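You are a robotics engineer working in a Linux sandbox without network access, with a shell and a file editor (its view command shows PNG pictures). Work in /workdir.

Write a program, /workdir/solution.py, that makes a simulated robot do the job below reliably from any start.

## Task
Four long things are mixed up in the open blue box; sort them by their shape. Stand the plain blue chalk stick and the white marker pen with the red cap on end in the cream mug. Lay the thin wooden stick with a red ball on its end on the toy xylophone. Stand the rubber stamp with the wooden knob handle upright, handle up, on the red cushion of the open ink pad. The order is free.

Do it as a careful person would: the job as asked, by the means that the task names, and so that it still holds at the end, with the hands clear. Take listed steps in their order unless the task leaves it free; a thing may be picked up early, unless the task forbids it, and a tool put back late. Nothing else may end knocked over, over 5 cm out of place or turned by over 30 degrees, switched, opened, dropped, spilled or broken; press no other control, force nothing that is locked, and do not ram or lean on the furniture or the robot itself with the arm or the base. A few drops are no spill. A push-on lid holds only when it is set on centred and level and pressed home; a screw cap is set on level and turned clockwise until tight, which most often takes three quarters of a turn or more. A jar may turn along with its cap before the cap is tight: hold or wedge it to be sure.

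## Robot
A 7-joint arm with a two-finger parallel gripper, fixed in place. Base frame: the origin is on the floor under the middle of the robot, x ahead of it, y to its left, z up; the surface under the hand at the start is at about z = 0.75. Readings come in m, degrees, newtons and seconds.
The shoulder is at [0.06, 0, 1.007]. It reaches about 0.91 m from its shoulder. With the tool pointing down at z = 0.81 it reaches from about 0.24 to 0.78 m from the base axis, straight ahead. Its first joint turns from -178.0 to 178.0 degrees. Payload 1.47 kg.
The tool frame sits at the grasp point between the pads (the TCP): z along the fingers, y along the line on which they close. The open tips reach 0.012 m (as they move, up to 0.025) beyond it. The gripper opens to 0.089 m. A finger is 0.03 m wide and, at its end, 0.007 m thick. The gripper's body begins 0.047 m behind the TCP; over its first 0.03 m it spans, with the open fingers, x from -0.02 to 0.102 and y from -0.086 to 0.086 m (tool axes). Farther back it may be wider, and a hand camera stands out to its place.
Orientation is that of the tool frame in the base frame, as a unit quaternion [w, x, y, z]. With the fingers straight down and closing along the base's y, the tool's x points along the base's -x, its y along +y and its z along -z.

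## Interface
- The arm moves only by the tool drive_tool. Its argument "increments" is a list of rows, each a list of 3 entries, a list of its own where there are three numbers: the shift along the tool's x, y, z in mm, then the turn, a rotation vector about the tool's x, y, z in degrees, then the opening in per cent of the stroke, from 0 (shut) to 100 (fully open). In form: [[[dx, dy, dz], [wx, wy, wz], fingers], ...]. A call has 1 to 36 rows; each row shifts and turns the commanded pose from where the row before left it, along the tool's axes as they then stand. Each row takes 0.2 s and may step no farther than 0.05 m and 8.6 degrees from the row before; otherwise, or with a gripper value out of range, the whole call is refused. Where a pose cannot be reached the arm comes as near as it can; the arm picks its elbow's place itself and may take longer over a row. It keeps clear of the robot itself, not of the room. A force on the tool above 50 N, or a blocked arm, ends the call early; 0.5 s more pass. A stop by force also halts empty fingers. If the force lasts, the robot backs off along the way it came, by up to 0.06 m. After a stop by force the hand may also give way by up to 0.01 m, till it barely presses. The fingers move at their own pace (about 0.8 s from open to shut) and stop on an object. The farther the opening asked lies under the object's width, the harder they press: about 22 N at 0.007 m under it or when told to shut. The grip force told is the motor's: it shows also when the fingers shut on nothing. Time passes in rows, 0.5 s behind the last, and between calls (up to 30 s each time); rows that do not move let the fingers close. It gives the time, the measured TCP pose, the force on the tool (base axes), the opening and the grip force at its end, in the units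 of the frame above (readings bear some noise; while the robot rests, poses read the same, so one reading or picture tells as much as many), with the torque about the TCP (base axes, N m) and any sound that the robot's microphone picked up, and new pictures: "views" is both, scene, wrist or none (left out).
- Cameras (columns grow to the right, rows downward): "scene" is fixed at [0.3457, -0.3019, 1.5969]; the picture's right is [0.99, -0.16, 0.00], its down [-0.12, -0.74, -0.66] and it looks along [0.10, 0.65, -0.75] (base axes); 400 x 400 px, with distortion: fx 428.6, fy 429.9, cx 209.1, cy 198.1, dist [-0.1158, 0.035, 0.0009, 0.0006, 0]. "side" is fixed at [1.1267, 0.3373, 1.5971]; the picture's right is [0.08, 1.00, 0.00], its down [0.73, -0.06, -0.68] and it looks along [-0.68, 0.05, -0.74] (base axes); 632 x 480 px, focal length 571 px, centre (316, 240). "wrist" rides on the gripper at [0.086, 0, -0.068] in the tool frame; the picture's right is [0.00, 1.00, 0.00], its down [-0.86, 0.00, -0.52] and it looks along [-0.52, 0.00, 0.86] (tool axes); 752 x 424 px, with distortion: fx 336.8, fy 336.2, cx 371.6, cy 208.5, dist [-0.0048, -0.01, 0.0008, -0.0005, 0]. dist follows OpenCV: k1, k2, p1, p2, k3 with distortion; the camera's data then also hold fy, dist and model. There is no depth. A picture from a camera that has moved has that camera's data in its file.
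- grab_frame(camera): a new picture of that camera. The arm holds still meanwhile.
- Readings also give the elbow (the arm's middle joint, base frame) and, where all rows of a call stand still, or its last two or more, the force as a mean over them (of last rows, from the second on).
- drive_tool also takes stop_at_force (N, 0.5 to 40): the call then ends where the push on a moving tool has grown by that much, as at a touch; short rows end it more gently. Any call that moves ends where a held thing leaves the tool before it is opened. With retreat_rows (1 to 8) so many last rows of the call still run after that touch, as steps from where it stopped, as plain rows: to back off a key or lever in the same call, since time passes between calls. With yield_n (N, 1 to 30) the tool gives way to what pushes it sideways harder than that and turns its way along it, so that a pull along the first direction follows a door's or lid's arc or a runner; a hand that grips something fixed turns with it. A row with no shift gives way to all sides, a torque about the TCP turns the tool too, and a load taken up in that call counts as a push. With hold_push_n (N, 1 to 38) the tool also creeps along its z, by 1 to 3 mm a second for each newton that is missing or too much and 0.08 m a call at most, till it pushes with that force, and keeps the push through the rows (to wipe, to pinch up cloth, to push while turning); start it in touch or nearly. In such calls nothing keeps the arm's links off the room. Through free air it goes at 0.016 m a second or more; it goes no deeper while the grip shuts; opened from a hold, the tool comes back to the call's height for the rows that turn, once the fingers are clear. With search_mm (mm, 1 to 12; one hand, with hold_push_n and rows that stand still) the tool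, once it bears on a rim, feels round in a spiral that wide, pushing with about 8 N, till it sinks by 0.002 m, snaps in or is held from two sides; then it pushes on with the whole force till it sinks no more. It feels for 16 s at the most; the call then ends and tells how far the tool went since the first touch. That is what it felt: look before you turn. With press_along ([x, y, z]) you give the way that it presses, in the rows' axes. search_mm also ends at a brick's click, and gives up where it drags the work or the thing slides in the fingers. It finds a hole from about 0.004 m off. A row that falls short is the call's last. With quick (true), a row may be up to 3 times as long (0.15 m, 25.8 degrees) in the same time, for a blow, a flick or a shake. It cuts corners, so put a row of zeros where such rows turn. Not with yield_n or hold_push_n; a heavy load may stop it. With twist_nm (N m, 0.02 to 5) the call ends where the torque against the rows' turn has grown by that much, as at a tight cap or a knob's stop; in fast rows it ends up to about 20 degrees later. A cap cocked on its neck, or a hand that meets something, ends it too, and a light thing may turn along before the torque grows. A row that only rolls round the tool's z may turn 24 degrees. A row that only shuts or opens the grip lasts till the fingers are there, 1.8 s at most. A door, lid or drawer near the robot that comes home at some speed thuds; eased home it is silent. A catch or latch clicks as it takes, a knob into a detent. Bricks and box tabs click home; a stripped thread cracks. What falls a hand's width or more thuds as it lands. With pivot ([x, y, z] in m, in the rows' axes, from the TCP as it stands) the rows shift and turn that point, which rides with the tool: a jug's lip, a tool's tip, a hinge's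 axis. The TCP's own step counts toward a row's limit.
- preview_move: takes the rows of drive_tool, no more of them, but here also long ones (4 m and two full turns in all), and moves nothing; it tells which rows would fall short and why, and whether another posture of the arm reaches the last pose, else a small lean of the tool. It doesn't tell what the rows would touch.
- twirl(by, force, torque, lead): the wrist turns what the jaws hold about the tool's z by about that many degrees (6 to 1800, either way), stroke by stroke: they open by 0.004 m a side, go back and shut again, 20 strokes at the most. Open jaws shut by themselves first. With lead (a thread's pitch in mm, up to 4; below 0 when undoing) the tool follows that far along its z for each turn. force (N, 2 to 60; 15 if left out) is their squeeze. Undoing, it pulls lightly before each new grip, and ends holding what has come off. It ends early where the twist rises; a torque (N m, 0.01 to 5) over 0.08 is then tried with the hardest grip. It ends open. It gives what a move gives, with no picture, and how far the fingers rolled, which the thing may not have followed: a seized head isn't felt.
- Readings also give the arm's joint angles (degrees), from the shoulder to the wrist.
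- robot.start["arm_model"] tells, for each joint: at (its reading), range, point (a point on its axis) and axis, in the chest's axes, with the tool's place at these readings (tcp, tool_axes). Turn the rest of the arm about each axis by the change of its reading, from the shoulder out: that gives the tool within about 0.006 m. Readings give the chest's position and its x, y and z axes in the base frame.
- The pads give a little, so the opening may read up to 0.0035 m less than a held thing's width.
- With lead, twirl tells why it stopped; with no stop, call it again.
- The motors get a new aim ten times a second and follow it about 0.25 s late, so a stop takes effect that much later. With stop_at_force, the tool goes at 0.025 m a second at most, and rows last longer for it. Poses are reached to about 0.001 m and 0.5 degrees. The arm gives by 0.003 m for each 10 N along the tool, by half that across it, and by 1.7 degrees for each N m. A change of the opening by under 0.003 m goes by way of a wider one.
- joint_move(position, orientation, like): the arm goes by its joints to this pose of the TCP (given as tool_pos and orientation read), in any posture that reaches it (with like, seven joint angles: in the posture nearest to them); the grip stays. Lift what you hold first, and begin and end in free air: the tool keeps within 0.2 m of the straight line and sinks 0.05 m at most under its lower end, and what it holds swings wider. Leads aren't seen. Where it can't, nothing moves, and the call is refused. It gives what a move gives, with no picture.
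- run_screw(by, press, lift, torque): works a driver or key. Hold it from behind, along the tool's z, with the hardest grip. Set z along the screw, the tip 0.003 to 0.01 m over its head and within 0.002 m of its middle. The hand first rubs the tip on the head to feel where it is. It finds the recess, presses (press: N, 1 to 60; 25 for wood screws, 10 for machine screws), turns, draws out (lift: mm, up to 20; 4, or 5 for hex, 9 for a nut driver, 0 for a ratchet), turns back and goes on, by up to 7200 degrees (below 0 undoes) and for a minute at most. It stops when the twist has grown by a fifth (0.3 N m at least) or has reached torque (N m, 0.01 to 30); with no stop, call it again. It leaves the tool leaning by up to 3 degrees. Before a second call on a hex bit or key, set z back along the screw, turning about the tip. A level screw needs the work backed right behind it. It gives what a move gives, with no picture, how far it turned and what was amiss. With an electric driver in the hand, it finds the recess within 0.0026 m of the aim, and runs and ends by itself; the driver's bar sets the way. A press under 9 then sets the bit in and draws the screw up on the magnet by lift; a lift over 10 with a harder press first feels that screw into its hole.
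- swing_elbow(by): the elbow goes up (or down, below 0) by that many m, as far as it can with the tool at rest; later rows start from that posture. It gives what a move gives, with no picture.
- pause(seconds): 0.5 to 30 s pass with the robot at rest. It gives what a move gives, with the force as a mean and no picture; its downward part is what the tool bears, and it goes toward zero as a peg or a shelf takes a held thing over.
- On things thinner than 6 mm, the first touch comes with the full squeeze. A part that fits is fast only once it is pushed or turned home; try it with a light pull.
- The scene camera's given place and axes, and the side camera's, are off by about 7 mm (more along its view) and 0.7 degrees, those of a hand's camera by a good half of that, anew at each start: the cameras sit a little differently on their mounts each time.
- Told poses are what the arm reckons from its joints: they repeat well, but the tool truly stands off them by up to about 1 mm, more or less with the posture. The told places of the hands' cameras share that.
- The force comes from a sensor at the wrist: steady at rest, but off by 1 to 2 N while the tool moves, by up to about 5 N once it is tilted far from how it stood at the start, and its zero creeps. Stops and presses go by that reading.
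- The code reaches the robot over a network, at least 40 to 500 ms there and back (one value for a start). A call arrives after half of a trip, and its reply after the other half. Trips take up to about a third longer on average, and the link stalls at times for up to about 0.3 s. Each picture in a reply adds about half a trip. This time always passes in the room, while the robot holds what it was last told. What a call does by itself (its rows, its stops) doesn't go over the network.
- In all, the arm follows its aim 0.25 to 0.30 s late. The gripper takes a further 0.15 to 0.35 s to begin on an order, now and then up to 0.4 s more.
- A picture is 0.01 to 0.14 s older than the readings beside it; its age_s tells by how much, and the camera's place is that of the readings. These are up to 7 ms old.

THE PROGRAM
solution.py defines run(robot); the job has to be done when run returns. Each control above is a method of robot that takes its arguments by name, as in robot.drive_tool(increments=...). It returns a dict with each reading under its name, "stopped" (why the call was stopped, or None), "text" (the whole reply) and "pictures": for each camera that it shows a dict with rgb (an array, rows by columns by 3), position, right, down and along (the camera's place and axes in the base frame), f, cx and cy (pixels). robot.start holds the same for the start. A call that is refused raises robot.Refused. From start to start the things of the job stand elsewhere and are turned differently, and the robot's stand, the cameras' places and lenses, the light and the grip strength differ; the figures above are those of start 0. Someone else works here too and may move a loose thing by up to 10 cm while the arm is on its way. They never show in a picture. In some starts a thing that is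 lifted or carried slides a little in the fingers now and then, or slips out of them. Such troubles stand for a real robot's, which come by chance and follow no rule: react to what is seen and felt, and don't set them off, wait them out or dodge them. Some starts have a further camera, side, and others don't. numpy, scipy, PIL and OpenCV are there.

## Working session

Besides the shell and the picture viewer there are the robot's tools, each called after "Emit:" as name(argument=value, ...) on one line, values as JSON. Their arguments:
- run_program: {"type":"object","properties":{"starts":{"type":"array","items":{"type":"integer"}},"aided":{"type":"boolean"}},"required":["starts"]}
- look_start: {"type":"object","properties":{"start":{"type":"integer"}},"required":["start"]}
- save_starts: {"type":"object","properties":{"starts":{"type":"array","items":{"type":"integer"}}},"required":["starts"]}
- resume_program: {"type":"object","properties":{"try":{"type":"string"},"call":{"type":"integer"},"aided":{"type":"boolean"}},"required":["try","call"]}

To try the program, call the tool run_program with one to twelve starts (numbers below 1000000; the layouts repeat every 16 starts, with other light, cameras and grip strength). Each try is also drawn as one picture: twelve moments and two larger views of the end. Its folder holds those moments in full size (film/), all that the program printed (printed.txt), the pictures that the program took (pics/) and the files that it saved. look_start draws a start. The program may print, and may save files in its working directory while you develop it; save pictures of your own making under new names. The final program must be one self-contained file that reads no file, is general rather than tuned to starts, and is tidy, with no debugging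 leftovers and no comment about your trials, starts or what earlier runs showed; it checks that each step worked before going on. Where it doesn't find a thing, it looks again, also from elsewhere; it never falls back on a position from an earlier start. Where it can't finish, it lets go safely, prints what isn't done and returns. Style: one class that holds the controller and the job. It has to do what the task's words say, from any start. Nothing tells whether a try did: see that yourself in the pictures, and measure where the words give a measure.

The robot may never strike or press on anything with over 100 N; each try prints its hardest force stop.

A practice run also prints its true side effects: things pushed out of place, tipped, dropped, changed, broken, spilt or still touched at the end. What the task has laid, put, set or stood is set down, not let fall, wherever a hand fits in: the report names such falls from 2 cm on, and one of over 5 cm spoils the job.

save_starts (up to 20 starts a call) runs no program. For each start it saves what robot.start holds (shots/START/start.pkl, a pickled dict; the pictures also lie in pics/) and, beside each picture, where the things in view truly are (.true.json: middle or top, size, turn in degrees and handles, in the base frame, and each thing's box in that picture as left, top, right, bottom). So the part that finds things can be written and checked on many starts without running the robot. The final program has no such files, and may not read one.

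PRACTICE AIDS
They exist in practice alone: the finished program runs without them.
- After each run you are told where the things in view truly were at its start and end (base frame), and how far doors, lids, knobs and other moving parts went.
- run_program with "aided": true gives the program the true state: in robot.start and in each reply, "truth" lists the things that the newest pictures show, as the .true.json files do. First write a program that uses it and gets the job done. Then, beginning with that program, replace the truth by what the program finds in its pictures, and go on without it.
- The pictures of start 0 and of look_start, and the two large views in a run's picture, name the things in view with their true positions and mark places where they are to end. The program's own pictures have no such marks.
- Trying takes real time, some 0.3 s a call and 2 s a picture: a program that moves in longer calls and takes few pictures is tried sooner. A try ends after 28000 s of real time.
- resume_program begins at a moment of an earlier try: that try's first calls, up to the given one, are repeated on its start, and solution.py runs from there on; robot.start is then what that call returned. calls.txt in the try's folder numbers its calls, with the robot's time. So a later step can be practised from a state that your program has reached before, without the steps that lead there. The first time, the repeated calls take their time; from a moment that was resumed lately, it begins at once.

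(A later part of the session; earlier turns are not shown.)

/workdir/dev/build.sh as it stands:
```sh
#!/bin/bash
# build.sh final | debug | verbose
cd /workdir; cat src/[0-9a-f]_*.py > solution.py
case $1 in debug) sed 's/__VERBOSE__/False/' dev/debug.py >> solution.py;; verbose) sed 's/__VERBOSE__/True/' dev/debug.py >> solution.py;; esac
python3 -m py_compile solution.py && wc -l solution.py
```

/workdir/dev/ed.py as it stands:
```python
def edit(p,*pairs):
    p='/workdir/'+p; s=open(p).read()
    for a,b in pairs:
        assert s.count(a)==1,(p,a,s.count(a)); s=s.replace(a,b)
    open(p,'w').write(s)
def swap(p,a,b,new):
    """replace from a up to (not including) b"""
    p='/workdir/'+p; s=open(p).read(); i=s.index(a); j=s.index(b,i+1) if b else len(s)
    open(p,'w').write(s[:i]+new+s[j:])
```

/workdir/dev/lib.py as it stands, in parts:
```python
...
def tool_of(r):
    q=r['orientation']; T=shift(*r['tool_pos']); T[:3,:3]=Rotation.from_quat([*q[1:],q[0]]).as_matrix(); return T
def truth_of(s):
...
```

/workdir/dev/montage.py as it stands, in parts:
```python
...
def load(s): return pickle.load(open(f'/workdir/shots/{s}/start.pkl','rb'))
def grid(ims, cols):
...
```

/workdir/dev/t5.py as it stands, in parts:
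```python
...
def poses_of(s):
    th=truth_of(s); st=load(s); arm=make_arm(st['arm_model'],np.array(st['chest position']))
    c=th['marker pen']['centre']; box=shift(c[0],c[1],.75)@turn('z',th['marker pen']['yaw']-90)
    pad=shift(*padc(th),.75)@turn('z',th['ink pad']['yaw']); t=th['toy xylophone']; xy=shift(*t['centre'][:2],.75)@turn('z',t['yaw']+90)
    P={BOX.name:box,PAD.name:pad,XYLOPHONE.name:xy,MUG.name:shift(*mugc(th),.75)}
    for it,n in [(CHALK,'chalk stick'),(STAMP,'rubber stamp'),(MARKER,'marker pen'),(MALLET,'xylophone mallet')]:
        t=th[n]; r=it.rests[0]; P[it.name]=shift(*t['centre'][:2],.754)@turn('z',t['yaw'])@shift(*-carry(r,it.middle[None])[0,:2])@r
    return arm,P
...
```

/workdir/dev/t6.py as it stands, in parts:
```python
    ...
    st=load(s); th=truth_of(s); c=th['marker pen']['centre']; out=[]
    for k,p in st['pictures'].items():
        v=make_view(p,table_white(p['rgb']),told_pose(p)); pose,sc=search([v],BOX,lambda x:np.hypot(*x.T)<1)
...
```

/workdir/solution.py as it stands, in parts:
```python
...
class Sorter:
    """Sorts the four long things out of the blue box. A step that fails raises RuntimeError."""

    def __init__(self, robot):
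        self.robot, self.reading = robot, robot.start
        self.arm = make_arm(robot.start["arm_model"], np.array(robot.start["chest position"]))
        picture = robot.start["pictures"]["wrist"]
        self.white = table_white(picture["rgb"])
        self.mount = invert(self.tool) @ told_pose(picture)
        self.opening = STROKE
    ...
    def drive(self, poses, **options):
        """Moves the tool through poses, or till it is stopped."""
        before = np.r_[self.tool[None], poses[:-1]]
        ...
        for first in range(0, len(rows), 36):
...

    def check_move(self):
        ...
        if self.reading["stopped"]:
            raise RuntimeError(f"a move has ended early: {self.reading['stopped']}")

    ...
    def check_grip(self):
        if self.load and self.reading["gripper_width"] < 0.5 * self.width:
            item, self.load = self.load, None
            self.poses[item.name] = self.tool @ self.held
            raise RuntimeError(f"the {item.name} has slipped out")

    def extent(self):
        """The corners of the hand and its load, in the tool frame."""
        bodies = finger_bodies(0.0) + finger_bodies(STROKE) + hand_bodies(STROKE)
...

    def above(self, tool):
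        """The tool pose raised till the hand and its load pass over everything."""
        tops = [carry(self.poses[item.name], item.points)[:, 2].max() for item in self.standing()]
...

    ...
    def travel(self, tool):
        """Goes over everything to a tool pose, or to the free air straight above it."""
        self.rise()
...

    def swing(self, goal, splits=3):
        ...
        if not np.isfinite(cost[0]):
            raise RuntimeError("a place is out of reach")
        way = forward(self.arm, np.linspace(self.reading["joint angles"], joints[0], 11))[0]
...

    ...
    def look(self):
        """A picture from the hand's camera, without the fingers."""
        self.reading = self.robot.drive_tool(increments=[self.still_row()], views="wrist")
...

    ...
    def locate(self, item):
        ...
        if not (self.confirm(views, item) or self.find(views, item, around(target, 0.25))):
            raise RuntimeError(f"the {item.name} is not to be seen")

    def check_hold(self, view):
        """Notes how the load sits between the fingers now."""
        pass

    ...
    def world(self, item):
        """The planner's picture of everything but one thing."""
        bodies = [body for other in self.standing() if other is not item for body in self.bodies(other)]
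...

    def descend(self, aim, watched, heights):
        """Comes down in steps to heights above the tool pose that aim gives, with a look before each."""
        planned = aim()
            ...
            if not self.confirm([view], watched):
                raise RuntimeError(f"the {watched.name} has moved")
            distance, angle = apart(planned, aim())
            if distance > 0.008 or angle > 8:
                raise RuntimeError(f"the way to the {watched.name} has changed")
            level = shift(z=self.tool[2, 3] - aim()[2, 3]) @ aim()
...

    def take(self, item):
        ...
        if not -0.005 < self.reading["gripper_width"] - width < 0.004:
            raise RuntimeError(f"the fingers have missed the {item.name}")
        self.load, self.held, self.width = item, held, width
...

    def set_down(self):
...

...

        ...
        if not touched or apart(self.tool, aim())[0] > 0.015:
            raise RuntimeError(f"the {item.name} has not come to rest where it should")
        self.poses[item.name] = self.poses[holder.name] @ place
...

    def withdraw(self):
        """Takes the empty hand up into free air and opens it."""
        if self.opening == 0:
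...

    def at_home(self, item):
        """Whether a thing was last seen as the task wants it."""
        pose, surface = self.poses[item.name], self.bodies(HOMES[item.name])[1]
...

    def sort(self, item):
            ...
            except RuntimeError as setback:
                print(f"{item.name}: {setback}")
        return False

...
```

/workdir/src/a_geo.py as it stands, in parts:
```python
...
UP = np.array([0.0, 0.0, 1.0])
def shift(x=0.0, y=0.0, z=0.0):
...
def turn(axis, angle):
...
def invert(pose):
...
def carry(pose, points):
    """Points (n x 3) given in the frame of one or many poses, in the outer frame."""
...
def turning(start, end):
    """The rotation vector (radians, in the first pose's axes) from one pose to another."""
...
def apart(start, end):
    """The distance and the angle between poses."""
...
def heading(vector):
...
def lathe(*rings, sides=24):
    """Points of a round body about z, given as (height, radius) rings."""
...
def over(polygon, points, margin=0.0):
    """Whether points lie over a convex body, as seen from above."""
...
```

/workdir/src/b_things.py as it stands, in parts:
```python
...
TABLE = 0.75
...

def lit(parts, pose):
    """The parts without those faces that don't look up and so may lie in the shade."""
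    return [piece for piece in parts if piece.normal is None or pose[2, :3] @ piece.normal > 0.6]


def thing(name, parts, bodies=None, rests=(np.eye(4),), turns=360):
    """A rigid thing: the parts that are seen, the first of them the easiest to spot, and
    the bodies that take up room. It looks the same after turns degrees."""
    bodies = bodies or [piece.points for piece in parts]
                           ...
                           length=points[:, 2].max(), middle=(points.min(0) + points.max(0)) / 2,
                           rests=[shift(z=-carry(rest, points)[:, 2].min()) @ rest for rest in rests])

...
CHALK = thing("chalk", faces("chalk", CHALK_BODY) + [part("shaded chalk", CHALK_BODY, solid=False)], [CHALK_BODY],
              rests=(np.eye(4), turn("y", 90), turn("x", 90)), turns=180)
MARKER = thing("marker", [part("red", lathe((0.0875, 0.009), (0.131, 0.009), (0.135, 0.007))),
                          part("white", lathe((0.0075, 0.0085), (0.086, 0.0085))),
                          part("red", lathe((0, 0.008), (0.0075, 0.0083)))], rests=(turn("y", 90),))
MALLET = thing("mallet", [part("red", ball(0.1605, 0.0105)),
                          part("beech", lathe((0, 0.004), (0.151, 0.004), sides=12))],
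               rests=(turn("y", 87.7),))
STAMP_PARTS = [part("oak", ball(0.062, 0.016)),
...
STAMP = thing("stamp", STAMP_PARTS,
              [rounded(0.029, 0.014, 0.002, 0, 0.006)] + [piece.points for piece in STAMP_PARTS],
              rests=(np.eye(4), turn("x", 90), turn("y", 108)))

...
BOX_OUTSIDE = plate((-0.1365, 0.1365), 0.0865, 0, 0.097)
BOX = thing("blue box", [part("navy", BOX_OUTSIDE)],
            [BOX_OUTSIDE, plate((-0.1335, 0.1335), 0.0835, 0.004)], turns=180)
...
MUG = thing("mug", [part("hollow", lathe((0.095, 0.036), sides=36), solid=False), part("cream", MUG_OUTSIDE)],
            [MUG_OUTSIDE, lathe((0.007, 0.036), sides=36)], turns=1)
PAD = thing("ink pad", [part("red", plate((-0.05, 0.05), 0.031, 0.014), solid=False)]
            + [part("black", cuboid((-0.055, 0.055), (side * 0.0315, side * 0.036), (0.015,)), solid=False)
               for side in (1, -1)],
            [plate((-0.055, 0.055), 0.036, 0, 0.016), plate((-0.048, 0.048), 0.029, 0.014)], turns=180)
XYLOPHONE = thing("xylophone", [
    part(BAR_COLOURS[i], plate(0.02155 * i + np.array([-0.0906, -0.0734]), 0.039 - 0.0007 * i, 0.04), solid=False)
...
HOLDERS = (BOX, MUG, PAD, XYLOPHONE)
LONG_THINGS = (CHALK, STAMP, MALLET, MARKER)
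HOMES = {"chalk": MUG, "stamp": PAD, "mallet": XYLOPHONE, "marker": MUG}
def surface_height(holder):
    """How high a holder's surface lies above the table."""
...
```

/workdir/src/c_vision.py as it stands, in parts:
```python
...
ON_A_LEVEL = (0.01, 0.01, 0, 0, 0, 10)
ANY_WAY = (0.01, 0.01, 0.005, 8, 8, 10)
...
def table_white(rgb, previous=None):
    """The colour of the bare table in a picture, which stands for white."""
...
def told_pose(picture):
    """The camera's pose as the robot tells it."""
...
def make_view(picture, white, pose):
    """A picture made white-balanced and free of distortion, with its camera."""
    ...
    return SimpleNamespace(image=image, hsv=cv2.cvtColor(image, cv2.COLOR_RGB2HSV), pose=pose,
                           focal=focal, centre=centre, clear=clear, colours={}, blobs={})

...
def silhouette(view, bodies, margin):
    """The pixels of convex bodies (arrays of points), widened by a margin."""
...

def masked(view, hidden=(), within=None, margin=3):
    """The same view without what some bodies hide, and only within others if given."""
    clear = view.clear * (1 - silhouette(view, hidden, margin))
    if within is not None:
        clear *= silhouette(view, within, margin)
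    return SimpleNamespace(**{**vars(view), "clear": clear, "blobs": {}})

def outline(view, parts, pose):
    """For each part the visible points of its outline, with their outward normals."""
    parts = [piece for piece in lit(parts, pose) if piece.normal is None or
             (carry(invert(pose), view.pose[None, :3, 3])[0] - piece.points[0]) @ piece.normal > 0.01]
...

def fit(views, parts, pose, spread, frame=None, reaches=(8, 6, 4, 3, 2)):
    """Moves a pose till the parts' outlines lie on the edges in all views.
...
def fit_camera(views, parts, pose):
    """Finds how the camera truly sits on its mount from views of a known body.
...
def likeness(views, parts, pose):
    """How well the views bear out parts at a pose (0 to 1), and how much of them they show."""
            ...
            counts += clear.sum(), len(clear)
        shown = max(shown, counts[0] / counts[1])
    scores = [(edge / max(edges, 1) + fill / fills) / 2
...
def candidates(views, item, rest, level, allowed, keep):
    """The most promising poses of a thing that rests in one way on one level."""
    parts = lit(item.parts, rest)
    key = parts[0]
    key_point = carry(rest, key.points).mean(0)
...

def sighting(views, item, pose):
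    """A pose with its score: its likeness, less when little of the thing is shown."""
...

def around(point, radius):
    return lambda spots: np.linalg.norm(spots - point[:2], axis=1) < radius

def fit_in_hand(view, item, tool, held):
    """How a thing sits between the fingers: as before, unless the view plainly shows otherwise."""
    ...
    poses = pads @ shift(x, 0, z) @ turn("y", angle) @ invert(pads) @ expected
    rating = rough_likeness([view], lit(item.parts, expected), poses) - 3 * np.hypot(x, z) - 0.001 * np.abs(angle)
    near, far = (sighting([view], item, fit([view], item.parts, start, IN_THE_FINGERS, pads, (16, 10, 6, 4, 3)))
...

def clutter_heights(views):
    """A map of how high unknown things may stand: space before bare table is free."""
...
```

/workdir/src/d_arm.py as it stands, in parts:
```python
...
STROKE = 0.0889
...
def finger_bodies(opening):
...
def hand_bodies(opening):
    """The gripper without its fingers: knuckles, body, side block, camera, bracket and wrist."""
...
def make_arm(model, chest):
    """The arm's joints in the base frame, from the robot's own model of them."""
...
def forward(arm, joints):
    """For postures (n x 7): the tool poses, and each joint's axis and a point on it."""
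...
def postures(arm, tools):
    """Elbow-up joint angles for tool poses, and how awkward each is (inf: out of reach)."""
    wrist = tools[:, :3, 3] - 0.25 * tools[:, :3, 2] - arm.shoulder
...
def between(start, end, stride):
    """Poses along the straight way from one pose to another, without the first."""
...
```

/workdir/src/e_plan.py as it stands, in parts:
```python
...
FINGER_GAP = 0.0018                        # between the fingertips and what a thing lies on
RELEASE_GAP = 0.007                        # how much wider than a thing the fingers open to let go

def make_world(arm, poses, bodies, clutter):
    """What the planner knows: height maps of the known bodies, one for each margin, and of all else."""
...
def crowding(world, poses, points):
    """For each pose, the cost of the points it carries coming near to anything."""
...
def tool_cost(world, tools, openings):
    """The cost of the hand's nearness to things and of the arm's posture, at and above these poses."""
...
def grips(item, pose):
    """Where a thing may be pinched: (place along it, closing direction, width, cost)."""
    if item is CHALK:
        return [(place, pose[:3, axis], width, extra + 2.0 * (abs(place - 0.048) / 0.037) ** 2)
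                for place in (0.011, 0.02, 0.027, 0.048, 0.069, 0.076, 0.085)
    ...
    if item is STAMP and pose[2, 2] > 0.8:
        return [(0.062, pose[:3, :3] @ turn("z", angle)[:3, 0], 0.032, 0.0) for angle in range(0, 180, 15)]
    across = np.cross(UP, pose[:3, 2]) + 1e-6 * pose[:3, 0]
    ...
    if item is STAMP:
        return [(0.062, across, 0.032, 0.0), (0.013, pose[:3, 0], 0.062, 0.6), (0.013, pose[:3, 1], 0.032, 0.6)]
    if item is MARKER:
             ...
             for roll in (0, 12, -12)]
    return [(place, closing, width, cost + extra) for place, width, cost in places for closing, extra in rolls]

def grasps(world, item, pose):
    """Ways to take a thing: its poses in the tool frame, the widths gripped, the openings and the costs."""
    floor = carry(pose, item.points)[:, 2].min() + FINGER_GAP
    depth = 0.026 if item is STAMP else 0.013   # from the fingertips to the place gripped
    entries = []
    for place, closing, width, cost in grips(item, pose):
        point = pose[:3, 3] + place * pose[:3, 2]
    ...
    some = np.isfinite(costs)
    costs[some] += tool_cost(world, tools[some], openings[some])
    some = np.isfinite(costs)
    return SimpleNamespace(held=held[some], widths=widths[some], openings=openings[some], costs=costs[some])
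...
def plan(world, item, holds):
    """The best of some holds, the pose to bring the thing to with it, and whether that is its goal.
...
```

```bash
cd /workdir/dev; cp -r ../src old/src2; cat > e1.py <<'E'
from ed import *
edit('src/b_things.py',
('''def lit(parts, pose):
    """The parts without those faces that don't look up and so may lie in the shade."""
    return [piece for piece in parts if piece.normal is None or pose[2, :3] @ piece.normal > 0.6]
''','''def lit(parts, pose, shade):
    """The parts in the light: no faces that don't look up, and nothing wholly below the level shade."""
    return [piece for piece in parts if (piece.normal is None or pose[2, :3] @ piece.normal > 0.6)
            and (piece.points @ pose[2, :3]).max() + pose[2, 3] > shade]


def resting(points, pose):
    """A pose raised or lowered till the lowest of its points is at z = 0."""
    return shift(z=-carry(pose, points)[:, 2].min()) @ pose
'''),
('''def thing(name, parts, bodies=None, rests=(np.eye(4),), turns=360):
    """A rigid thing: the parts that are seen, the first of them the easiest to spot, and
    the bodies that take up room. It looks the same after turns degrees."""''',
'''def thing(name, parts, bodies=None, rests=(np.eye(4),), leans=(), turns=360):
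    """A rigid thing: the parts that are seen, the easiest to spot first, the bodies that take up
    room, and the ways in which it may rest or lean. It looks the same after turns degrees."""'''),
('''                           rests=[shift(z=-carry(rest, points)[:, 2].min()) @ rest for rest in rests])''',
'''                           rests=[resting(points, rest) for rest in rests],
                           leans=[resting(points, lean) for lean in leans])'''),
('''rests=(np.eye(4), turn("y", 90), turn("x", 90)), turns=180)''',
 '''rests=(np.eye(4), turn("y", 90), turn("x", 90)), turns=180,
              leans=[turn(axis, angle) for axis in "xy" for angle in (25, -25, 50, -50, 72, -72)])'''),
('''lathe((0, 0.008), (0.0075, 0.0083)))], rests=(turn("y", 90),))''',
 '''lathe((0, 0.008), (0.0075, 0.0083)))],
               rests=turn("y", (90, 0, 180)), leans=turn("y", (14, 28, 45, 60, 75, 105, 120, 135, 152, 166)))'''),
('''               rests=(turn("y", 87.7),))''','''               rests=turn("y", (87.7,)), leans=turn("y", (25, 45, 60, 75, 105, 120, 135, 155)))'''),
('''              rests=(np.eye(4), turn("x", 90), turn("y", 108)))''',
 '''              rests=(np.eye(4), turn("x", 90), turn("y", 108)),
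              leans=[turn(axis, angle) for axis in "xy" for angle in (20, 45, 70, 120)])'''),
)
edit('src/c_vision.py',
('focal=focal, centre=centre, clear=clear, colours={}, blobs={})','focal=focal, centre=centre, clear=clear, shade=0.0, colours={}, blobs={})'),
('for piece in lit(parts, pose) if piece.normal is None or','for piece in lit(parts, pose, view.shade) if piece.normal is None or'),
('''    parts = lit(item.parts, rest)
    key = parts[0]''','''    parts = lit(item.parts, shift(z=level) @ rest, views[0].shade)
    if not parts:
        return []
    key = parts[0]'''),
('shown = max(shown, counts[0] / counts[1])','shown = max(shown, counts[0] / max(counts[1], 1))'),
('lit(item.parts, expected), poses)','lit(item.parts, expected, 0), poses)'),
)
swap('src/c_vision.py','def sighting(','def around(','''def sighting(views, item, pose, spread=ON_A_LEVEL):
    """A pose fitted to the views, with its score: its likeness, less when little of the thing is shown."""
    pose = fit(views, item.parts, pose, spread)
    score, shown = likeness(views, item.parts, pose)
    return pose, score * min(1.0, shown / 0.5)


def search(views, item, allowed, level, rests, spread=ON_A_LEVEL, keep=3):
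    """Sightings of a thing on a level. allowed tells for places (n x 2) whether it may be there."""
    return [sighting(views, item, pose, spread)
            for rest in rests for pose in candidates(views, item, rest, level, allowed, keep)]


def best_of(sightings):
    return max(sightings, key=lambda entry: entry[1], default=(None, 0.0))


''')
edit('src/c_vision.py',('reaches=(8, 6, 4, 3, 2)):','reaches=(10, 7, 4, 3, 2)):'))
swap('src/c_vision.py','def fit_in_hand(','def clutter_heights(','')

edit('src/e_plan.py',
('''    depth = 0.026 if item is STAMP else 0.013   # from the fingertips to the place gripped
    entries = []
    for place, closing, width, cost in grips(item, pose):''','''    entries = []
    for place, depth, closing, width, cost in grips(item, pose):'''),
('''    """Where a thing may be pinched: (place along it, closing direction, width, cost)."""''',
 '''    """Where a thing may be pinched: (place along it, depth behind the fingertips, closing direction, width, cost)."""'''),
('[(place, pose[:3, axis], width, extra + 2.0','[(place, 0.013, pose[:3, axis], width, extra + 2.0'),
('''        return [(0.062, pose[:3, :3] @ turn("z", angle)[:3, 0], 0.032, 0.0) for angle in range(0, 180, 15)]''',
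 '''        return [(0.062, depth, pose[:3, :3] @ turn("z", angle)[:3, 0], 0.032, cost)
                for angle in range(0, 180, 15) for depth, cost in ((0.026, 0.0), (0.019, 0.3), (0.013, 0.8))]'''),
('''        return [(0.062, across, 0.032, 0.0), (0.013, pose[:3, 0], 0.062, 0.6), (0.013, pose[:3, 1], 0.032, 0.6)]''',
 '''        return [(0.062, 0.015, across, 0.032, 0.0), (0.013, 0.015, pose[:3, 0], 0.062, 0.6),
                (0.013, 0.015, pose[:3, 1], 0.032, 0.6)]'''),
('''    return [(place, closing, width, cost + extra) for''','''    return [(place, 0.013, closing, width, cost + extra) for'''),
('''    costs[some] += tool_cost(world, tools[some], openings[some])
''','''    costs[some] += (tool_cost(world, tools[some], openings[some])
                    + np.minimum(0.7, crowding(world, tools[some], LINE_OF_SIGHT)))
'''),
('''RELEASE_GAP = 0.007 ''','''LINE_OF_SIGHT = np.linspace((0.075, 0, -0.05), (0.04, 0, -0.02), 20)   # from the camera toward the fingers
RELEASE_GAP = 0.007 '''),
)
E
python3 e1.py
cat > ../src/f_job.py <<'E'


# ----------------------------------------------------------------- the job

SURE = {"blue box": 0.5, "mug": 0.5, "ink pad": 0.45, "xylophone": 0.6,
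        "chalk": 0.55, "stamp": 0.5, "mallet": 0.55, "marker": 0.5}   # the least score of a true sighting
PLAIN = 0.72        # a score that leaves no doubt
SETBACKS = 10       # so many are put up with for each thing
SIDES = ((-0.02, 0.07), (-0.02, -0.07))   # where the camera stands off a thing for a pair of views


class Sorter:
    """Sorts the four long things out of the blue box. A step that fails raises RuntimeError."""

    def __init__(self, robot):
        self.robot, self.reading = robot, robot.start
        self.arm = make_arm(robot.start["arm_model"], np.array(robot.start["chest position"]))
        picture = robot.start["pictures"]["wrist"]
        self.white = table_white(picture["rgb"])
        self.mount = invert(self.tool) @ told_pose(picture)
        self.opening = STROKE
        self.poses = {}      # by name, where each thing was last seen
        self.traces = {}     # by name, where to begin looking for a thing that is lost
        self.clutter = None
        self.load = None     # the thing in the fingers
        self.held = None     # its pose in the tool frame
        self.width = None    # its width between the fingers
        self.setbacks = {item.name: 0 for item in LONG_THINGS}

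    # ---- moving

    @property
    def tool(self):
        pose = shift(*self.reading["tool_pos"])
        pose[:3, :3] = Rotation.from_quat(np.roll(self.reading["orientation"], -1)).as_matrix()
        return pose

    def command(self, control, **arguments):
        try:
            self.reading = control(**arguments)
        except self.robot.Refused as refusal:
            raise RuntimeError(f"a move is refused: {refusal}") from None

    def still_row(self):
        return [[0, 0, 0], [0, 0, 0], 100 * self.opening / STROKE]

    def drive(self, poses, **options):
        """Moves the tool through poses, or till it is stopped."""
        before = np.r_[self.tool[None], poses[:-1]]
        rows = [[(1000 * step[:3, 3]).tolist(), np.degrees(turning(np.eye(4), step)).tolist(), self.still_row()[2]]
                for step in invert(before) @ poses] + [self.still_row()]
        for first in range(0, len(rows), 36):
            self.command(self.robot.drive_tool, increments=rows[first:first + 36], **options)
            if self.reading["stopped"]:
                break
        self.check_grip()

    def check_arrival(self):
        if self.reading["stopped"]:
            raise RuntimeError(f"a move has ended early: {self.reading['stopped']}")

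    def move(self, poses, **options):
        """Moves the tool through poses, all the way."""
        self.drive(poses, **options)
        self.check_arrival()

    def set_fingers(self, opening):
        self.opening = min(opening, STROKE)
        self.command(self.robot.drive_tool, increments=[self.still_row()] * 3)

    def check_grip(self):
        if self.load and self.reading["gripper_width"] < 0.5 * self.width:
            item, self.load = self.load, None
            self.lose(item, np.r_[self.tool[:2, 3], TABLE])
            raise RuntimeError(f"the {item.name} has slipped out")

    def extent(self):
        """The corners of the hand and its load, in the tool frame."""
        bodies = finger_bodies(0.0) + finger_bodies(STROKE) + hand_bodies(STROKE)
        return np.concatenate(bodies + ([carry(self.held, self.load.points)] if self.load else []))

    def above(self, tool):
        """The tool pose raised till the hand and its load pass over everything."""
        tops = [carry(self.poses[item.name], item.points)[:, 2].max() for item in self.standing()]
        clear = max(tops + [TABLE + 0.1]) + (0.03 if self.load else 0.02)
        return shift(z=max(0.0, clear - carry(tool, self.extent())[:, 2].min())) @ tool

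    def rise(self):
        goal = self.above(self.tool)
        if apart(self.tool, goal)[0] > 0.005:
            self.move(between(self.tool, goal, 0.012))

    def travel(self, tool):
        """Goes over everything to a tool pose, or to the free air straight above it."""
        self.rise()
        self.swing(self.above(tool))

    def swing(self, goal, splits=3):
        """Goes by the joints, elbow up; by way of a pose in between where the hand would dip or stray."""
        joints, cost = postures(self.arm, goal[None])
        if not np.isfinite(cost[0]):
            raise RuntimeError("a place is out of reach")
        way = forward(self.arm, np.linspace(self.reading["joint angles"], joints[0], 11))[0]
        dip = max(self.above(pose)[2, 3] - pose[2, 3] for pose in way)
        stray = np.linalg.norm(way[5, :3, 3] - (way[0] + way[-1])[:3, 3] / 2)
        if splits and (dip > 0.008 or stray > 0.12):
            self.swing(shift(z=dip / 2) @ self.above(way[5]), splits - 1)
            self.swing(goal, splits - 1)
            return
        orientation = np.roll(Rotation.from_matrix(goal[:3, :3]).as_quat(), 1)
        self.command(self.robot.joint_move, position=goal[:3, 3].tolist(), orientation=orientation.tolist(),
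                     like=joints[0].tolist())
        self.check_grip()
        self.check_arrival()

    # ---- looking

    def look(self):
        """A picture from the hand's camera, without the fingers."""
        self.command(self.robot.drive_tool, increments=[self.still_row()], views="wrist")
        self.check_grip()
        picture = self.reading["pictures"]["wrist"]
        self.white = table_white(picture["rgb"], self.white)
        view = make_view(picture, self.white, self.tool @ self.mount)
        view.tool = self.tool
        return masked(view, [carry(self.tool, body) for body in finger_bodies(self.reading["gripper_width"])])

    def viewpoint(self, target, distance, offset=(0, 0), yaw=0):
        """A tool pose from which the camera faces a target from above, as nearly as the arm allows, or None.

        offset shifts the camera outward and to the left; yaw turns the picture."""
        bearing = heading(target - self.arm.shoulder)
        frame = shift(*target) @ turn("z", bearing)
        roll, pitch, spin = (grid.ravel() for grid in np.meshgrid(
            np.arange(-30, 31, 7.5), np.arange(-60, 31, 7.5), np.arange(-90, 91, 30.0)))
        cameras = (frame @ turn("x", roll) @ turn("y", pitch) @ turn("z", spin - 90) @ turn("x", 180)
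                   @ shift(z=-distance))
        aside = np.copysign(22, -offset[1]) if self.load else 0   # past the load, which fills the middle
        tools = cameras @ turn("y", aside) @ invert(self.mount)
        miss = np.linalg.norm((invert(frame) @ cameras)[:, :2, 3] - offset, axis=1)
        cost = (miss / 0.06) ** 2 + ((spin - yaw) / 60) ** 2
        some = np.argsort(cost)[:500]
        joints, awkward = postures(self.arm, tools[some])
        cost = cost[some] + awkward + np.abs(joints - self.reading["joint angles"]).max(1) / 300
        return tools[some[cost.argmin()]] if np.isfinite(cost.min()) and abs(bearing) < 120 else None

    def look_at(self, target, distance, offsets=SIDES, yaws=(0, 0, 0)):
        """Views of a target from those of some viewpoints that the arm can reach."""
        views = []
        for offset, yaw in zip(offsets, yaws):
            tool = self.viewpoint(target, distance, offset, yaw)
            if tool is not None:
                self.travel(tool)
                views.append(self.look())
        return views

    # ---- knowing where things are

    def standing(self):
        """The things whose places are known."""
        return [item for item in HOLDERS + LONG_THINGS if item.name in self.poses]

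    def bodies(self, item):
        return [carry(self.poses[item.name], body) for body in item.bodies]

    def middle(self, item):
        return carry(self.poses[item.name], item.middle[None])[0]

    def holder_of(self, item):
        """The holder that a thing is in or on, if any."""
        return next((holder for holder in self.standing() if holder.name not in HOMES and item.name in HOMES
                     and over(self.bodies(holder)[0], self.middle(item))), None)

    def contents(self, holder):
        return [item for item in self.standing() if self.holder_of(item) is holder]

    def lose(self, item, trace):
        self.poses.pop(item.name, None)
        self.traces[item.name] = trace

    def note(self, item, pose):
        """Notes where a thing is. What is in a holder has gone along if that was moved."""
        if item.name in self.poses and apart(self.poses[item.name], pose)[0] > 0.008:
            old = self.poses[item.name]
            pose = min((pose @ turn("z", angle) for angle in range(0, 360, item.turns)),
                       key=lambda alike: apart(old, alike)[1])
            for content in self.contents(item):
                self.poses[content.name] = pose @ invert(old) @ self.poses[content.name]
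        self.poses[item.name] = pose

    def unhidden(self, views, item, holder):
        """What is left of views for seeing a thing that is in or on a holder, or else on the table."""
        others = [other for other in self.standing() if other is not item and other is not holder
                  and (other.name in HOMES or (holder is None and item.name in HOMES))]
        hidden = [body for other in others for body in self.bodies(other)]
        within, shade = None, 0.0
        if holder is BOX or holder is MUG:
            surface, rim = self.bodies(holder)[1] * [1, 1, 0], TABLE + holder.length
            within = [np.r_[surface + rim * UP, surface + (rim + 0.06) * UP]]
            shade = rim if holder is MUG else 0.0
        return [masked(view, hidden + [carry(view.tool @ self.held, body) for body in self.load.bodies]
                       if self.load else hidden, within, shade) for view in views]

    def confirm(self, views, item, least):
        """Refines where a thing is thought to be. False if it isn't there, None if the views can't tell."""
        pose = self.poses[item.name]
        views = self.unhidden(views, item, self.holder_of(item))
        if likeness(views, item.parts, pose)[1] < 0.5:
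            return None
        pose, score = sighting(views, item, pose)
        if score > least:
            self.poses[item.name] = pose
        return score > least

    def grounds(self, views, item, allowed):
        """What a thing may rest on: the holder (None: the table), the views of it, the places and the level."""
        holders = [holder for holder in self.standing() if holder.name not in HOMES and item.name in HOMES]
        for holder in holders:
            yield (holder, self.unhidden(views, item, holder),
                   lambda spots, body=self.bodies(holder)[0]: allowed(spots) & over(body, spots, 0.02),
                   TABLE + surface_height(holder))
        yield None, self.unhidden(views, item, None), allowed, TABLE

    def find(self, views, item, allowed):
        """Searches views for a thing: at rest, else leaning or on top of something. Tells whether it is found."""
        grounds = list(self.grounds(views, item, allowed))
        found = [entry for _, shown, places, level in grounds for entry in search(shown, item, places, level, item.rests)]
        if item.name in self.poses:
            found.append(sighting(self.unhidden(views, item, self.holder_of(item)), item, self.poses[item.name]))
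        if item.name in HOMES and best_of(found)[1] < PLAIN and len(views) > 1:
            for holder, shown, places, level in grounds:
                odd = search(shown, item, places, level, item.leans, ANY_WAY, keep=1)
                for rise in (0.012, 0.025, 0.045, 0.09) if holder is None else (0.012,):
                    odd += search(shown, item, places, level + rise, item.rests, ANY_WAY, keep=1)
                found += [(pose, score - 0.08) for pose, score in odd]
        pose, score = best_of(found)
        if score > SURE[item.name]:
            self.note(item, pose)
        return score > SURE[item.name]

    def update(self, views, target):
        """Brings up to date all known things that views of a target show well."""
        for item in self.standing():
            near = np.linalg.norm(self.middle(item) - target) < 0.2
            if near and self.confirm(views, item, SURE[item.name]) is False:
                self.find(views, item, around(self.middle(item), 0.15))

    def inspect(self, item, target):
        """Looks closely for a thing near a target; tells whether it is there."""
        views = self.look_at(target, 0.3)
        if not views:
            return False
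        self.update(views, target)
        found = self.find(views, item, around(target, 0.2))
        if found and np.linalg.norm((self.middle(item) - target)[:2]) > 0.04:
            return self.inspect(item, self.middle(item))
        return found

    def locate(self, item):
        """Notes where a thing is now. Looks where it was, then from higher up and ever farther around."""
        trace = self.middle(item) if item.name in self.poses else self.traces[item.name]
        if self.inspect(item, trace):
            return
        rings = lathe((0, 0.22), sides=5), lathe((0, 0.45), sides=7)
        for target in trace + np.concatenate([np.zeros((1, 3)), *rings]):
            views = self.look_at(target, 0.45, ((0.04, 0.1), (-0.1, -0.1)))
            if views and self.find(views, item, around(target, 0.4)) and self.inspect(item, self.middle(item)):
                return
        self.lose(item, trace)
        raise RuntimeError(f"the {item.name} is not to be seen")

    def survey(self):
        """Finds the box, from views of it the camera's true mount, and then everything else."""
        picture = self.robot.start["pictures"]["scene"]
        scene = make_view(picture, table_white(picture["rgb"]), told_pose(picture))
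        guess = best_of(search([scene], BOX, around(self.arm.shoulder, 0.9), TABLE, BOX.rests))[0]
        self.traces[BOX.name] = np.r_[(self.tool if guess is None else guess)[:2, 3], TABLE + 0.05]
        self.locate(BOX)
        box = self.middle(BOX)
        wide = [view for angle in (28, 0, -28) for view in
                self.look_at(turn("z", heading(box) + angle)[:3, 0] * 0.58 + TABLE * UP, 0.58, [(0, 0)])]
        close = self.look_at(box, 0.33, ((-0.04, 0.04), (-0.06, 0), (-0.04, -0.04)), (-80, 0, 80))
        correction, self.poses[BOX.name] = fit_camera(wide + close, BOX.parts, self.poses[BOX.name])
        self.mount = self.mount @ correction
        self.clutter = clutter_heights(wide + close)
        for item in HOLDERS[1:] + LONG_THINGS:
            self.traces[item.name] = box
            self.find(close if item.name in HOMES else wide, item, around(box, 0.2 if item.name in HOMES else 0.8))

    # ---- handling

    def check_hold(self, view):
        """Notes how the load sits between the fingers now."""
        pass

    def world(self, item):
        """The planner's picture of everything but one thing."""
        others = [other for other in self.standing() if other is not item]
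        return make_world(self.arm, {other.name: self.poses[other.name] for other in others},
                          [body for other in others for body in self.bodies(other)], self.clutter)

    def descend(self, item, aim, watched, heights):
        """Comes down in steps to heights above the tool pose that aim gives, with a look before each."""
        planned = aim()
        self.travel(planned)
        for height in heights:
            view = self.look()
            if self.load:
                self.check_hold(view)
            if self.confirm([view], watched, 0.36 - 0.03 * self.setbacks[item.name]) is False:
                raise RuntimeError(f"the {watched.name} has moved")
            distance, angle = apart(planned, aim())
            if distance > 0.008 or angle > 8:
                raise RuntimeError(f"the way to the {watched.name} has changed")
            level = shift(z=self.tool[2, 3] - aim()[2, 3]) @ aim()
            self.move(np.r_[between(self.tool, level, 0.004), between(level, shift(z=height) @ aim(), 0.005)],
                      stop_at_force=6)

    def take(self, item):
        world = self.world(item)
        holds = grasps(world, item, self.poses[item.name])
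        failures = self.setbacks[item.name]   # after each, the choice is a little different
        holds.costs += np.random.default_rng(failures).uniform(0, 0.2 * failures, len(holds.costs))
        choice = plan(world, item, holds)[0]
        held, width = holds.held[choice], holds.widths[choice]
        self.set_fingers(holds.openings[choice])
        self.descend(item, lambda: self.poses[item.name] @ invert(held), item, (0.04, 0.0))
        self.set_fingers(0.0)
        if not -0.005 < self.reading["gripper_width"] - width < 0.004:
            raise RuntimeError(f"the fingers have missed the {item.name}")
        self.load, self.held, self.width = item, held, width
        del self.poses[item.name]
        self.rise()
        self.check_hold(self.look())

    def set_down(self):
        item = self.load
        hold = SimpleNamespace(held=self.held[None], widths=np.array([self.width]), costs=np.zeros(1))
        _, pose, final = plan(self.world(item), item, hold)
        holder = HOMES[item.name] if final else BOX
        place = invert(self.poses[holder.name]) @ pose

        def aim():
            return self.poses[holder.name] @ place @ invert(self.held)

        self.descend(item, aim, holder, (0.05, 0.015))
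        self.drive(between(self.tool, shift(z=-0.012) @ aim(), 0.001), stop_at_force=3)
        touched = self.reading["stopped"]
        self.check_hold(self.look())
        if not touched or apart(self.tool, aim())[0] > 0.015:
            raise RuntimeError(f"the {item.name} has not come to rest where it should")
        self.poses[item.name] = self.poses[holder.name] @ place
        self.load = None
        self.set_fingers(self.width + RELEASE_GAP)

    def withdraw(self):
        """Takes the empty hand up into free air and opens it."""
        if self.opening == 0:
            self.set_fingers(self.reading["gripper_width"] + RELEASE_GAP)
        self.rise()
        if self.opening < STROKE:
            self.set_fingers(STROKE)

    def let_go(self):
        """Lowers the load into the box till it touches something, and opens."""
        item, box = self.load, self.middle(BOX)
        upright = shift(*box) @ turn("z", heading(self.poses[BOX.name][:3, 0])) @ turn("x", 180)
        tools = upright @ turn("z", (0, 180)) @ shift(z=box[2] - TABLE - 0.03)
        tool = tools[postures(self.arm, tools)[1].argmin()]
        self.travel(tool)
        self.drive(between(self.tool, tool, 0.002), stop_at_force=3)
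        self.load = None
        self.lose(item, box)
        self.withdraw()

    def at_home(self, item):
        """Whether a thing was last seen as the task wants it."""
        if item.name not in self.poses or self.holder_of(item) is not HOMES[item.name]:
            return False
        pose, surface = self.poses[item.name], self.bodies(HOMES[item.name])[1]
        if abs(carry(pose, item.points)[:, 2].min() - surface[0, 2]) > 0.015:
            return False
        if item is STAMP:
            return pose[2, 2] > 0.98 and over(surface, carry(pose, item.bodies[0]), 0.001).all()
        if item is MALLET:
            return abs(pose[2, 2]) < 0.2 and over(surface, carry(pose, np.outer((0.05, 0.16), UP))).all()
        return abs(pose[2, 2]) > 0.75

    def sort(self, item):
        """Brings one thing to its place, starting over where a step fails. Tells whether it had to be handled."""
        handled = False
        while self.setbacks[item.name] < SETBACKS:
            try:
                if not self.load:
                    self.withdraw()
                    self.locate(item)
                    if self.at_home(item):
                        break
                self.locate(HOMES[item.name])
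                if not self.load:
                    self.setbacks[item.name] += handled
                    handled = True
                    self.take(item)
                self.set_down()
            except RuntimeError as setback:
                print(f"{item.name}: {setback}")
                self.setbacks[item.name] += 1
        if self.load:
            self.let_go()
        return handled

    def run(self):
        """Sorts all four things, round after round till one finds nothing left to do."""
        try:
            self.survey()
            while any([self.sort(item) for item in LONG_THINGS]):
                pass
            self.withdraw()
        except RuntimeError as failure:
            print(failure)
        undone = [item.name for item in LONG_THINGS if not self.at_home(item)]
        print(f"not done: {', '.join(undone)}" if undone else "all four things are in their places")


def run(robot):
    Sorter(robot).run()
E
python3 - <<'E'
from ed import *
edit('src/c_vision.py',
('''def masked(view, hidden=(), within=None, margin=3):
    """The same view without what some bodies hide, and only within others if given."""
    clear = view.clear * (1 - silhouette(view, hidden, margin))
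    if within is not None:
        clear *= silhouette(view, within, margin)
    return SimpleNamespace(**{**vars(view), "clear": clear, "blobs": {}})''',
'''def masked(view, hidden=(), within=None, shade=0.0):
    """The same view without what some bodies hide, only within others if given, and dark below a level."""
    clear = view.clear * (1 - silhouette(view, hidden, 2))
    if within is not None:
        clear *= silhouette(view, within, 2)
    return SimpleNamespace(**{**vars(view), "clear": clear, "shade": shade, "blobs": {}})'''))
E
cat > debug.py <<'E'


# ======== development only ========
import pickle, time, traceback
np.set_printoptions(precision=4, suppress=True, linewidth=200)
TRUE_NAMES = {"chalk": "chalk stick", "stamp": "rubber stamp", "marker": "marker pen", "mallet": "xylophone mallet",
              "blue box": "gift box", "mug": "mug", "ink pad": "ink pad", "xylophone": "toy xylophone"}
LOG, LINES = [], []
_print = print
def say(*a): LINES.append(" ".join(map(str, a)))
def print(*a): say("**", *a); _print(*a)
class Spy:
    def __init__(self, robot):
        self._r = robot; self.start = robot.start; self.Refused = robot.Refused; self.n = 0
    def __getattr__(self, name):
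        f = getattr(self._r, name)
        def g(**k):
            r = f(**k); self.n += 1
            if r.get("stopped"): say(f"   [call {self.n} t={r['clock']:.1f}] stopped: {r['stopped'][:50]} F={r['ft_force']} w={r['gripper_width']} z={r['tool_pos'][2]}")
            return r
        return g
class Debug(Sorter):
    last_truth = []; seen = {}
    def err(self, item, pose):
        t = next((t for t in self.last_truth if t["name"] == TRUE_NAMES[item.name]), None)
        if not t: return ""
        m = carry(pose, item.middle[None])[0] + (0.0035 * UP if item is MALLET else 0)
        if item is PAD: return f"err {1e3*(pose[:2,3]-t['top'][:2]).round(4)}" if 'top' in t else ""
        if item is MUG:
            a = np.radians(t['yaw']); c = np.array(t['centre'][:2]) - 0.0185*np.array([np.cos(a), np.sin(a)]) if 'centre' in t else np.array(t['top'][:2])
            return f"err {1e3*(pose[:2,3]-c).round(4)}"
        return f"err {1e3*(m-t['centre']).round(4)} tilt {t.get('tilt')}" if 'centre' in t else ""
    def look(self):
        v = super().look(); v.number = len(LOG)
        self.last_truth = self.reading.get("truth") or []
        if isinstance(self.last_truth, dict): self.last_truth = self.last_truth.get("things", [])
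        for t in self.last_truth:
            c = np.array(t.get('centre', t.get('top', [0, 0, 0]))); k = t['name'], 'centre' in t
            if k in self.seen and np.linalg.norm(c - self.seen[k][0]) > 0.006 and t['name'] not in self.seen[k][2] | {self.load and TRUE_NAMES[self.load.name]}:
                say(f"  TRUTH {t['name']} moved {1e3*(c-self.seen[k][0]).round(3)} between v{self.seen[k][1]} and v{v.number}")
            self.seen[k] = c, v.number, set()
        for e in self.seen.values(): e[2].add(self.load and TRUE_NAMES[self.load.name])
        LOG.append(dict(picture=self.reading["pictures"]["wrist"], tool=self.tool, mount=self.mount, white=self.white, width=self.reading["gripper_width"],
                        poses=dict(self.poses), load=self.load and self.load.name, held=self.held, truth=self.last_truth, call=self.robot.n, clock=self.reading["clock"],
                        force=self.reading["ft_force"], moment=self.reading["moment"]))
        return v
    def mark(self):
        LOG[-1].update(after=dict(self.poses), held_after=self.held)
    def score(self, views, item):
        return "%.2f/%.2f" % likeness(self.unhidden(views, item, self.holder_of(item)), item.parts, self.poses[item.name])
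    def confirm(self, views, item, least):
        before = self.poses[item.name]; ok = super().confirm(views, item, least); self.mark()
        d = apart(before, self.poses[item.name])
        if ok is not None or len(views) == 1: say(f"  confirm {item.name} v{[v.number for v in views]} {ok} {self.score(views, item)} moved {1e3*d[0]:.1f}mm {d[1]:.1f}deg {self.err(item, self.poses[item.name])}")
        return ok
    def find(self, views, item, *a):
        t0 = time.process_time(); ok = super().find(views, item, *a); self.mark()
        say(f"  find {item.name} v{[v.number for v in views]} {ok} {time.process_time()-t0:.1f}s", f"{self.score(views, item)} {self.middle(item).round(3)} up {self.poses[item.name][2,2]:.2f} {self.err(item, self.poses[item.name])}" if ok else "")
        return ok
    def check_hold(self, view):
        before = self.held; super().check_hold(view); self.mark(); d = apart(before @ shift(*self.load.middle), self.held @ shift(*self.load.middle))
        t = next((t for t in self.last_truth if t["name"] == TRUE_NAMES[self.load.name]), None)
        say(f"  hold {self.load.name} v{view.number} moved {1e3*d[0]:.1f}mm {d[1]:.1f}deg w={self.reading['gripper_width']} {self.err(self.load, self.tool @ self.held)}")
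        if t and 'centre' in t:
            off = t['centre'] - carry(self.tool @ self.held, self.load.middle[None])[0] - (0.0035 * UP if self.load is MALLET else 0)
            if np.linalg.norm(off) > 0.004:
                say(f"  SLID {self.load.name} v{view.number} base {1e3*off.round(4)} tool {1e3*(off@self.tool[:3,:3]).round(4)} tilt {t['tilt']} up {(self.tool@self.held)[2,2]:.2f}")
                if CHEAT: self.held = invert(self.tool) @ shift(*off) @ self.tool @ self.held
    def travel(self, tool):
        super().travel(tool); q = postures(self.arm, self.tool[None])[0][0]; d = np.abs(q - self.reading["joint angles"]).max()
        e = apart(self.tool, self.above(tool))
        if d > 12 or e[0] > 0.003 or e[1] > 1: say(f"  travel: off {1e3*e[0]:.1f}mm {e[1]:.1f}deg joints {self.reading['joint angles']} planned {q.round()}")
    def take(self, item):
        say(f"take {item.name} call {self.robot.n} t={self.reading['clock']:.0f}"); super().take(item)
    def set_down(self):
        say(f"set {self.load.name} call {self.robot.n} t={self.reading['clock']:.0f} lean {np.degrees(np.arccos(-self.tool[2,2])):.0f} w={self.reading['gripper_width']} grip={self.reading['gripper_force']}"); super().set_down()
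CHEAT = __VERBOSE__
def run(robot):
    s = Debug(Spy(robot))
    try: s.run()
    except Exception: print(traceback.format_exc(limit=-4))
    print("end t", s.reading["clock"], "calls", s.robot.n, "pics", len(LOG), "cpu", round(time.process_time()))
    for e in LOG: e["picture"] = {**e["picture"], "rgb": cv2.imencode(".png", e["picture"]["rgb"])[1]}
    pickle.dump(dict(log=LOG, clutter=s.clutter, start={k: v for k, v in robot.start.items() if k != "pictures"}), open("log.pkl", "wb"))
    open("log.txt", "w").write("\n".join(LINES) + "\n")
E
sed -i 's/verbose)/cheat)/' build.sh; ./build.sh cheat; export OMP_NUM_THREADS=1; python3 t5.py 0 3
```

```text
1375 solution.py
0 chalk 0.8 op 0.044 at 0.081 lean 0 up +0.0 q [ 33  17   0 119   0  44  33] 0.0 -> lean 0 up +0.0 q [ 40 -25   0 165   0  41 -30] 0.6 0.3+0.4s
0 stamp 1.6 op 0.056 at 0.073 lean 24 up +0.4 q [  28    7    1  137   40   38 -109] 0.3 -> lean 24 up +0.4 q [71 58 -1 58 -5 40 14] 0.2 0.8+0.2s
0 mallet 2.5 op 0.020 at 0.089 lean 16 up +0.3 q [  40   36    3   97   18   52 -118] 0.3 -> lean 16 up +0.3 q [ 29  35  -3  97 -15  37  53] 0.1 0.2+0.2s
0 marker 0.4 op 0.042 at 0.027 lean 0 up +0.0 q [ 45  21   0 123   0  36  45] 0.0 -> lean 0 up +0.0 q [ 34  18   0 129   0  34 -56] 0.1 0.4+2.9s
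0 marker 1.2 op 0.042 at 0.124 lean 32 up +0.5 q [ 53  44  -3  85 -18  78 149] 0.6 -> lean 58 up -0.8 q [ 78   4   1 138 -34  88 -24] 0.1 0.4+0.2s
3 chalk 0.8 op 0.044 at 0.081 lean 0 up +0.0 q [-25  20   0 114   0  46  20] 0.0 -> lean 0 up +0.0 q [-20 -26   0 165   0  41  30] 0.6 0.2+0.3s
3 stamp 1.7 op 0.056 at 0.071 lean 40 up -0.6 q [-12  38  -2  90 -17  89 -23] 0.0 -> lean 40 up -0.6 q [  30   67   -7   49  -30   36 -121] 1.1 0.7+0.1s
3 mallet 2.0 op 0.020 at 0.089 lean 16 up +0.3 q [ -16   37    2   96   16   56 -127] 0.3 -> lean 16 up +0.3 q [-30  45   3  79  15  47 -62] 0.1 0.2+0.1s
3 marker 0.4 op 0.042 at 0.027 lean 0 up +0.0 q [-13  21   0 124   0  35  32] 0.0 -> lean 0 up +0.0 q [-25  20   0 125   0  35 -70] 0.1 0.4+2.8s
3 marker 1.1 op 0.042 at 0.124 lean 32 up +0.5 q [ -3  40  -3  92 -23  71 142] 0.4 -> lean 58 up -0.8 q [-60   3  -1 140  36  87  25] 0.1 0.4+0.2s
```

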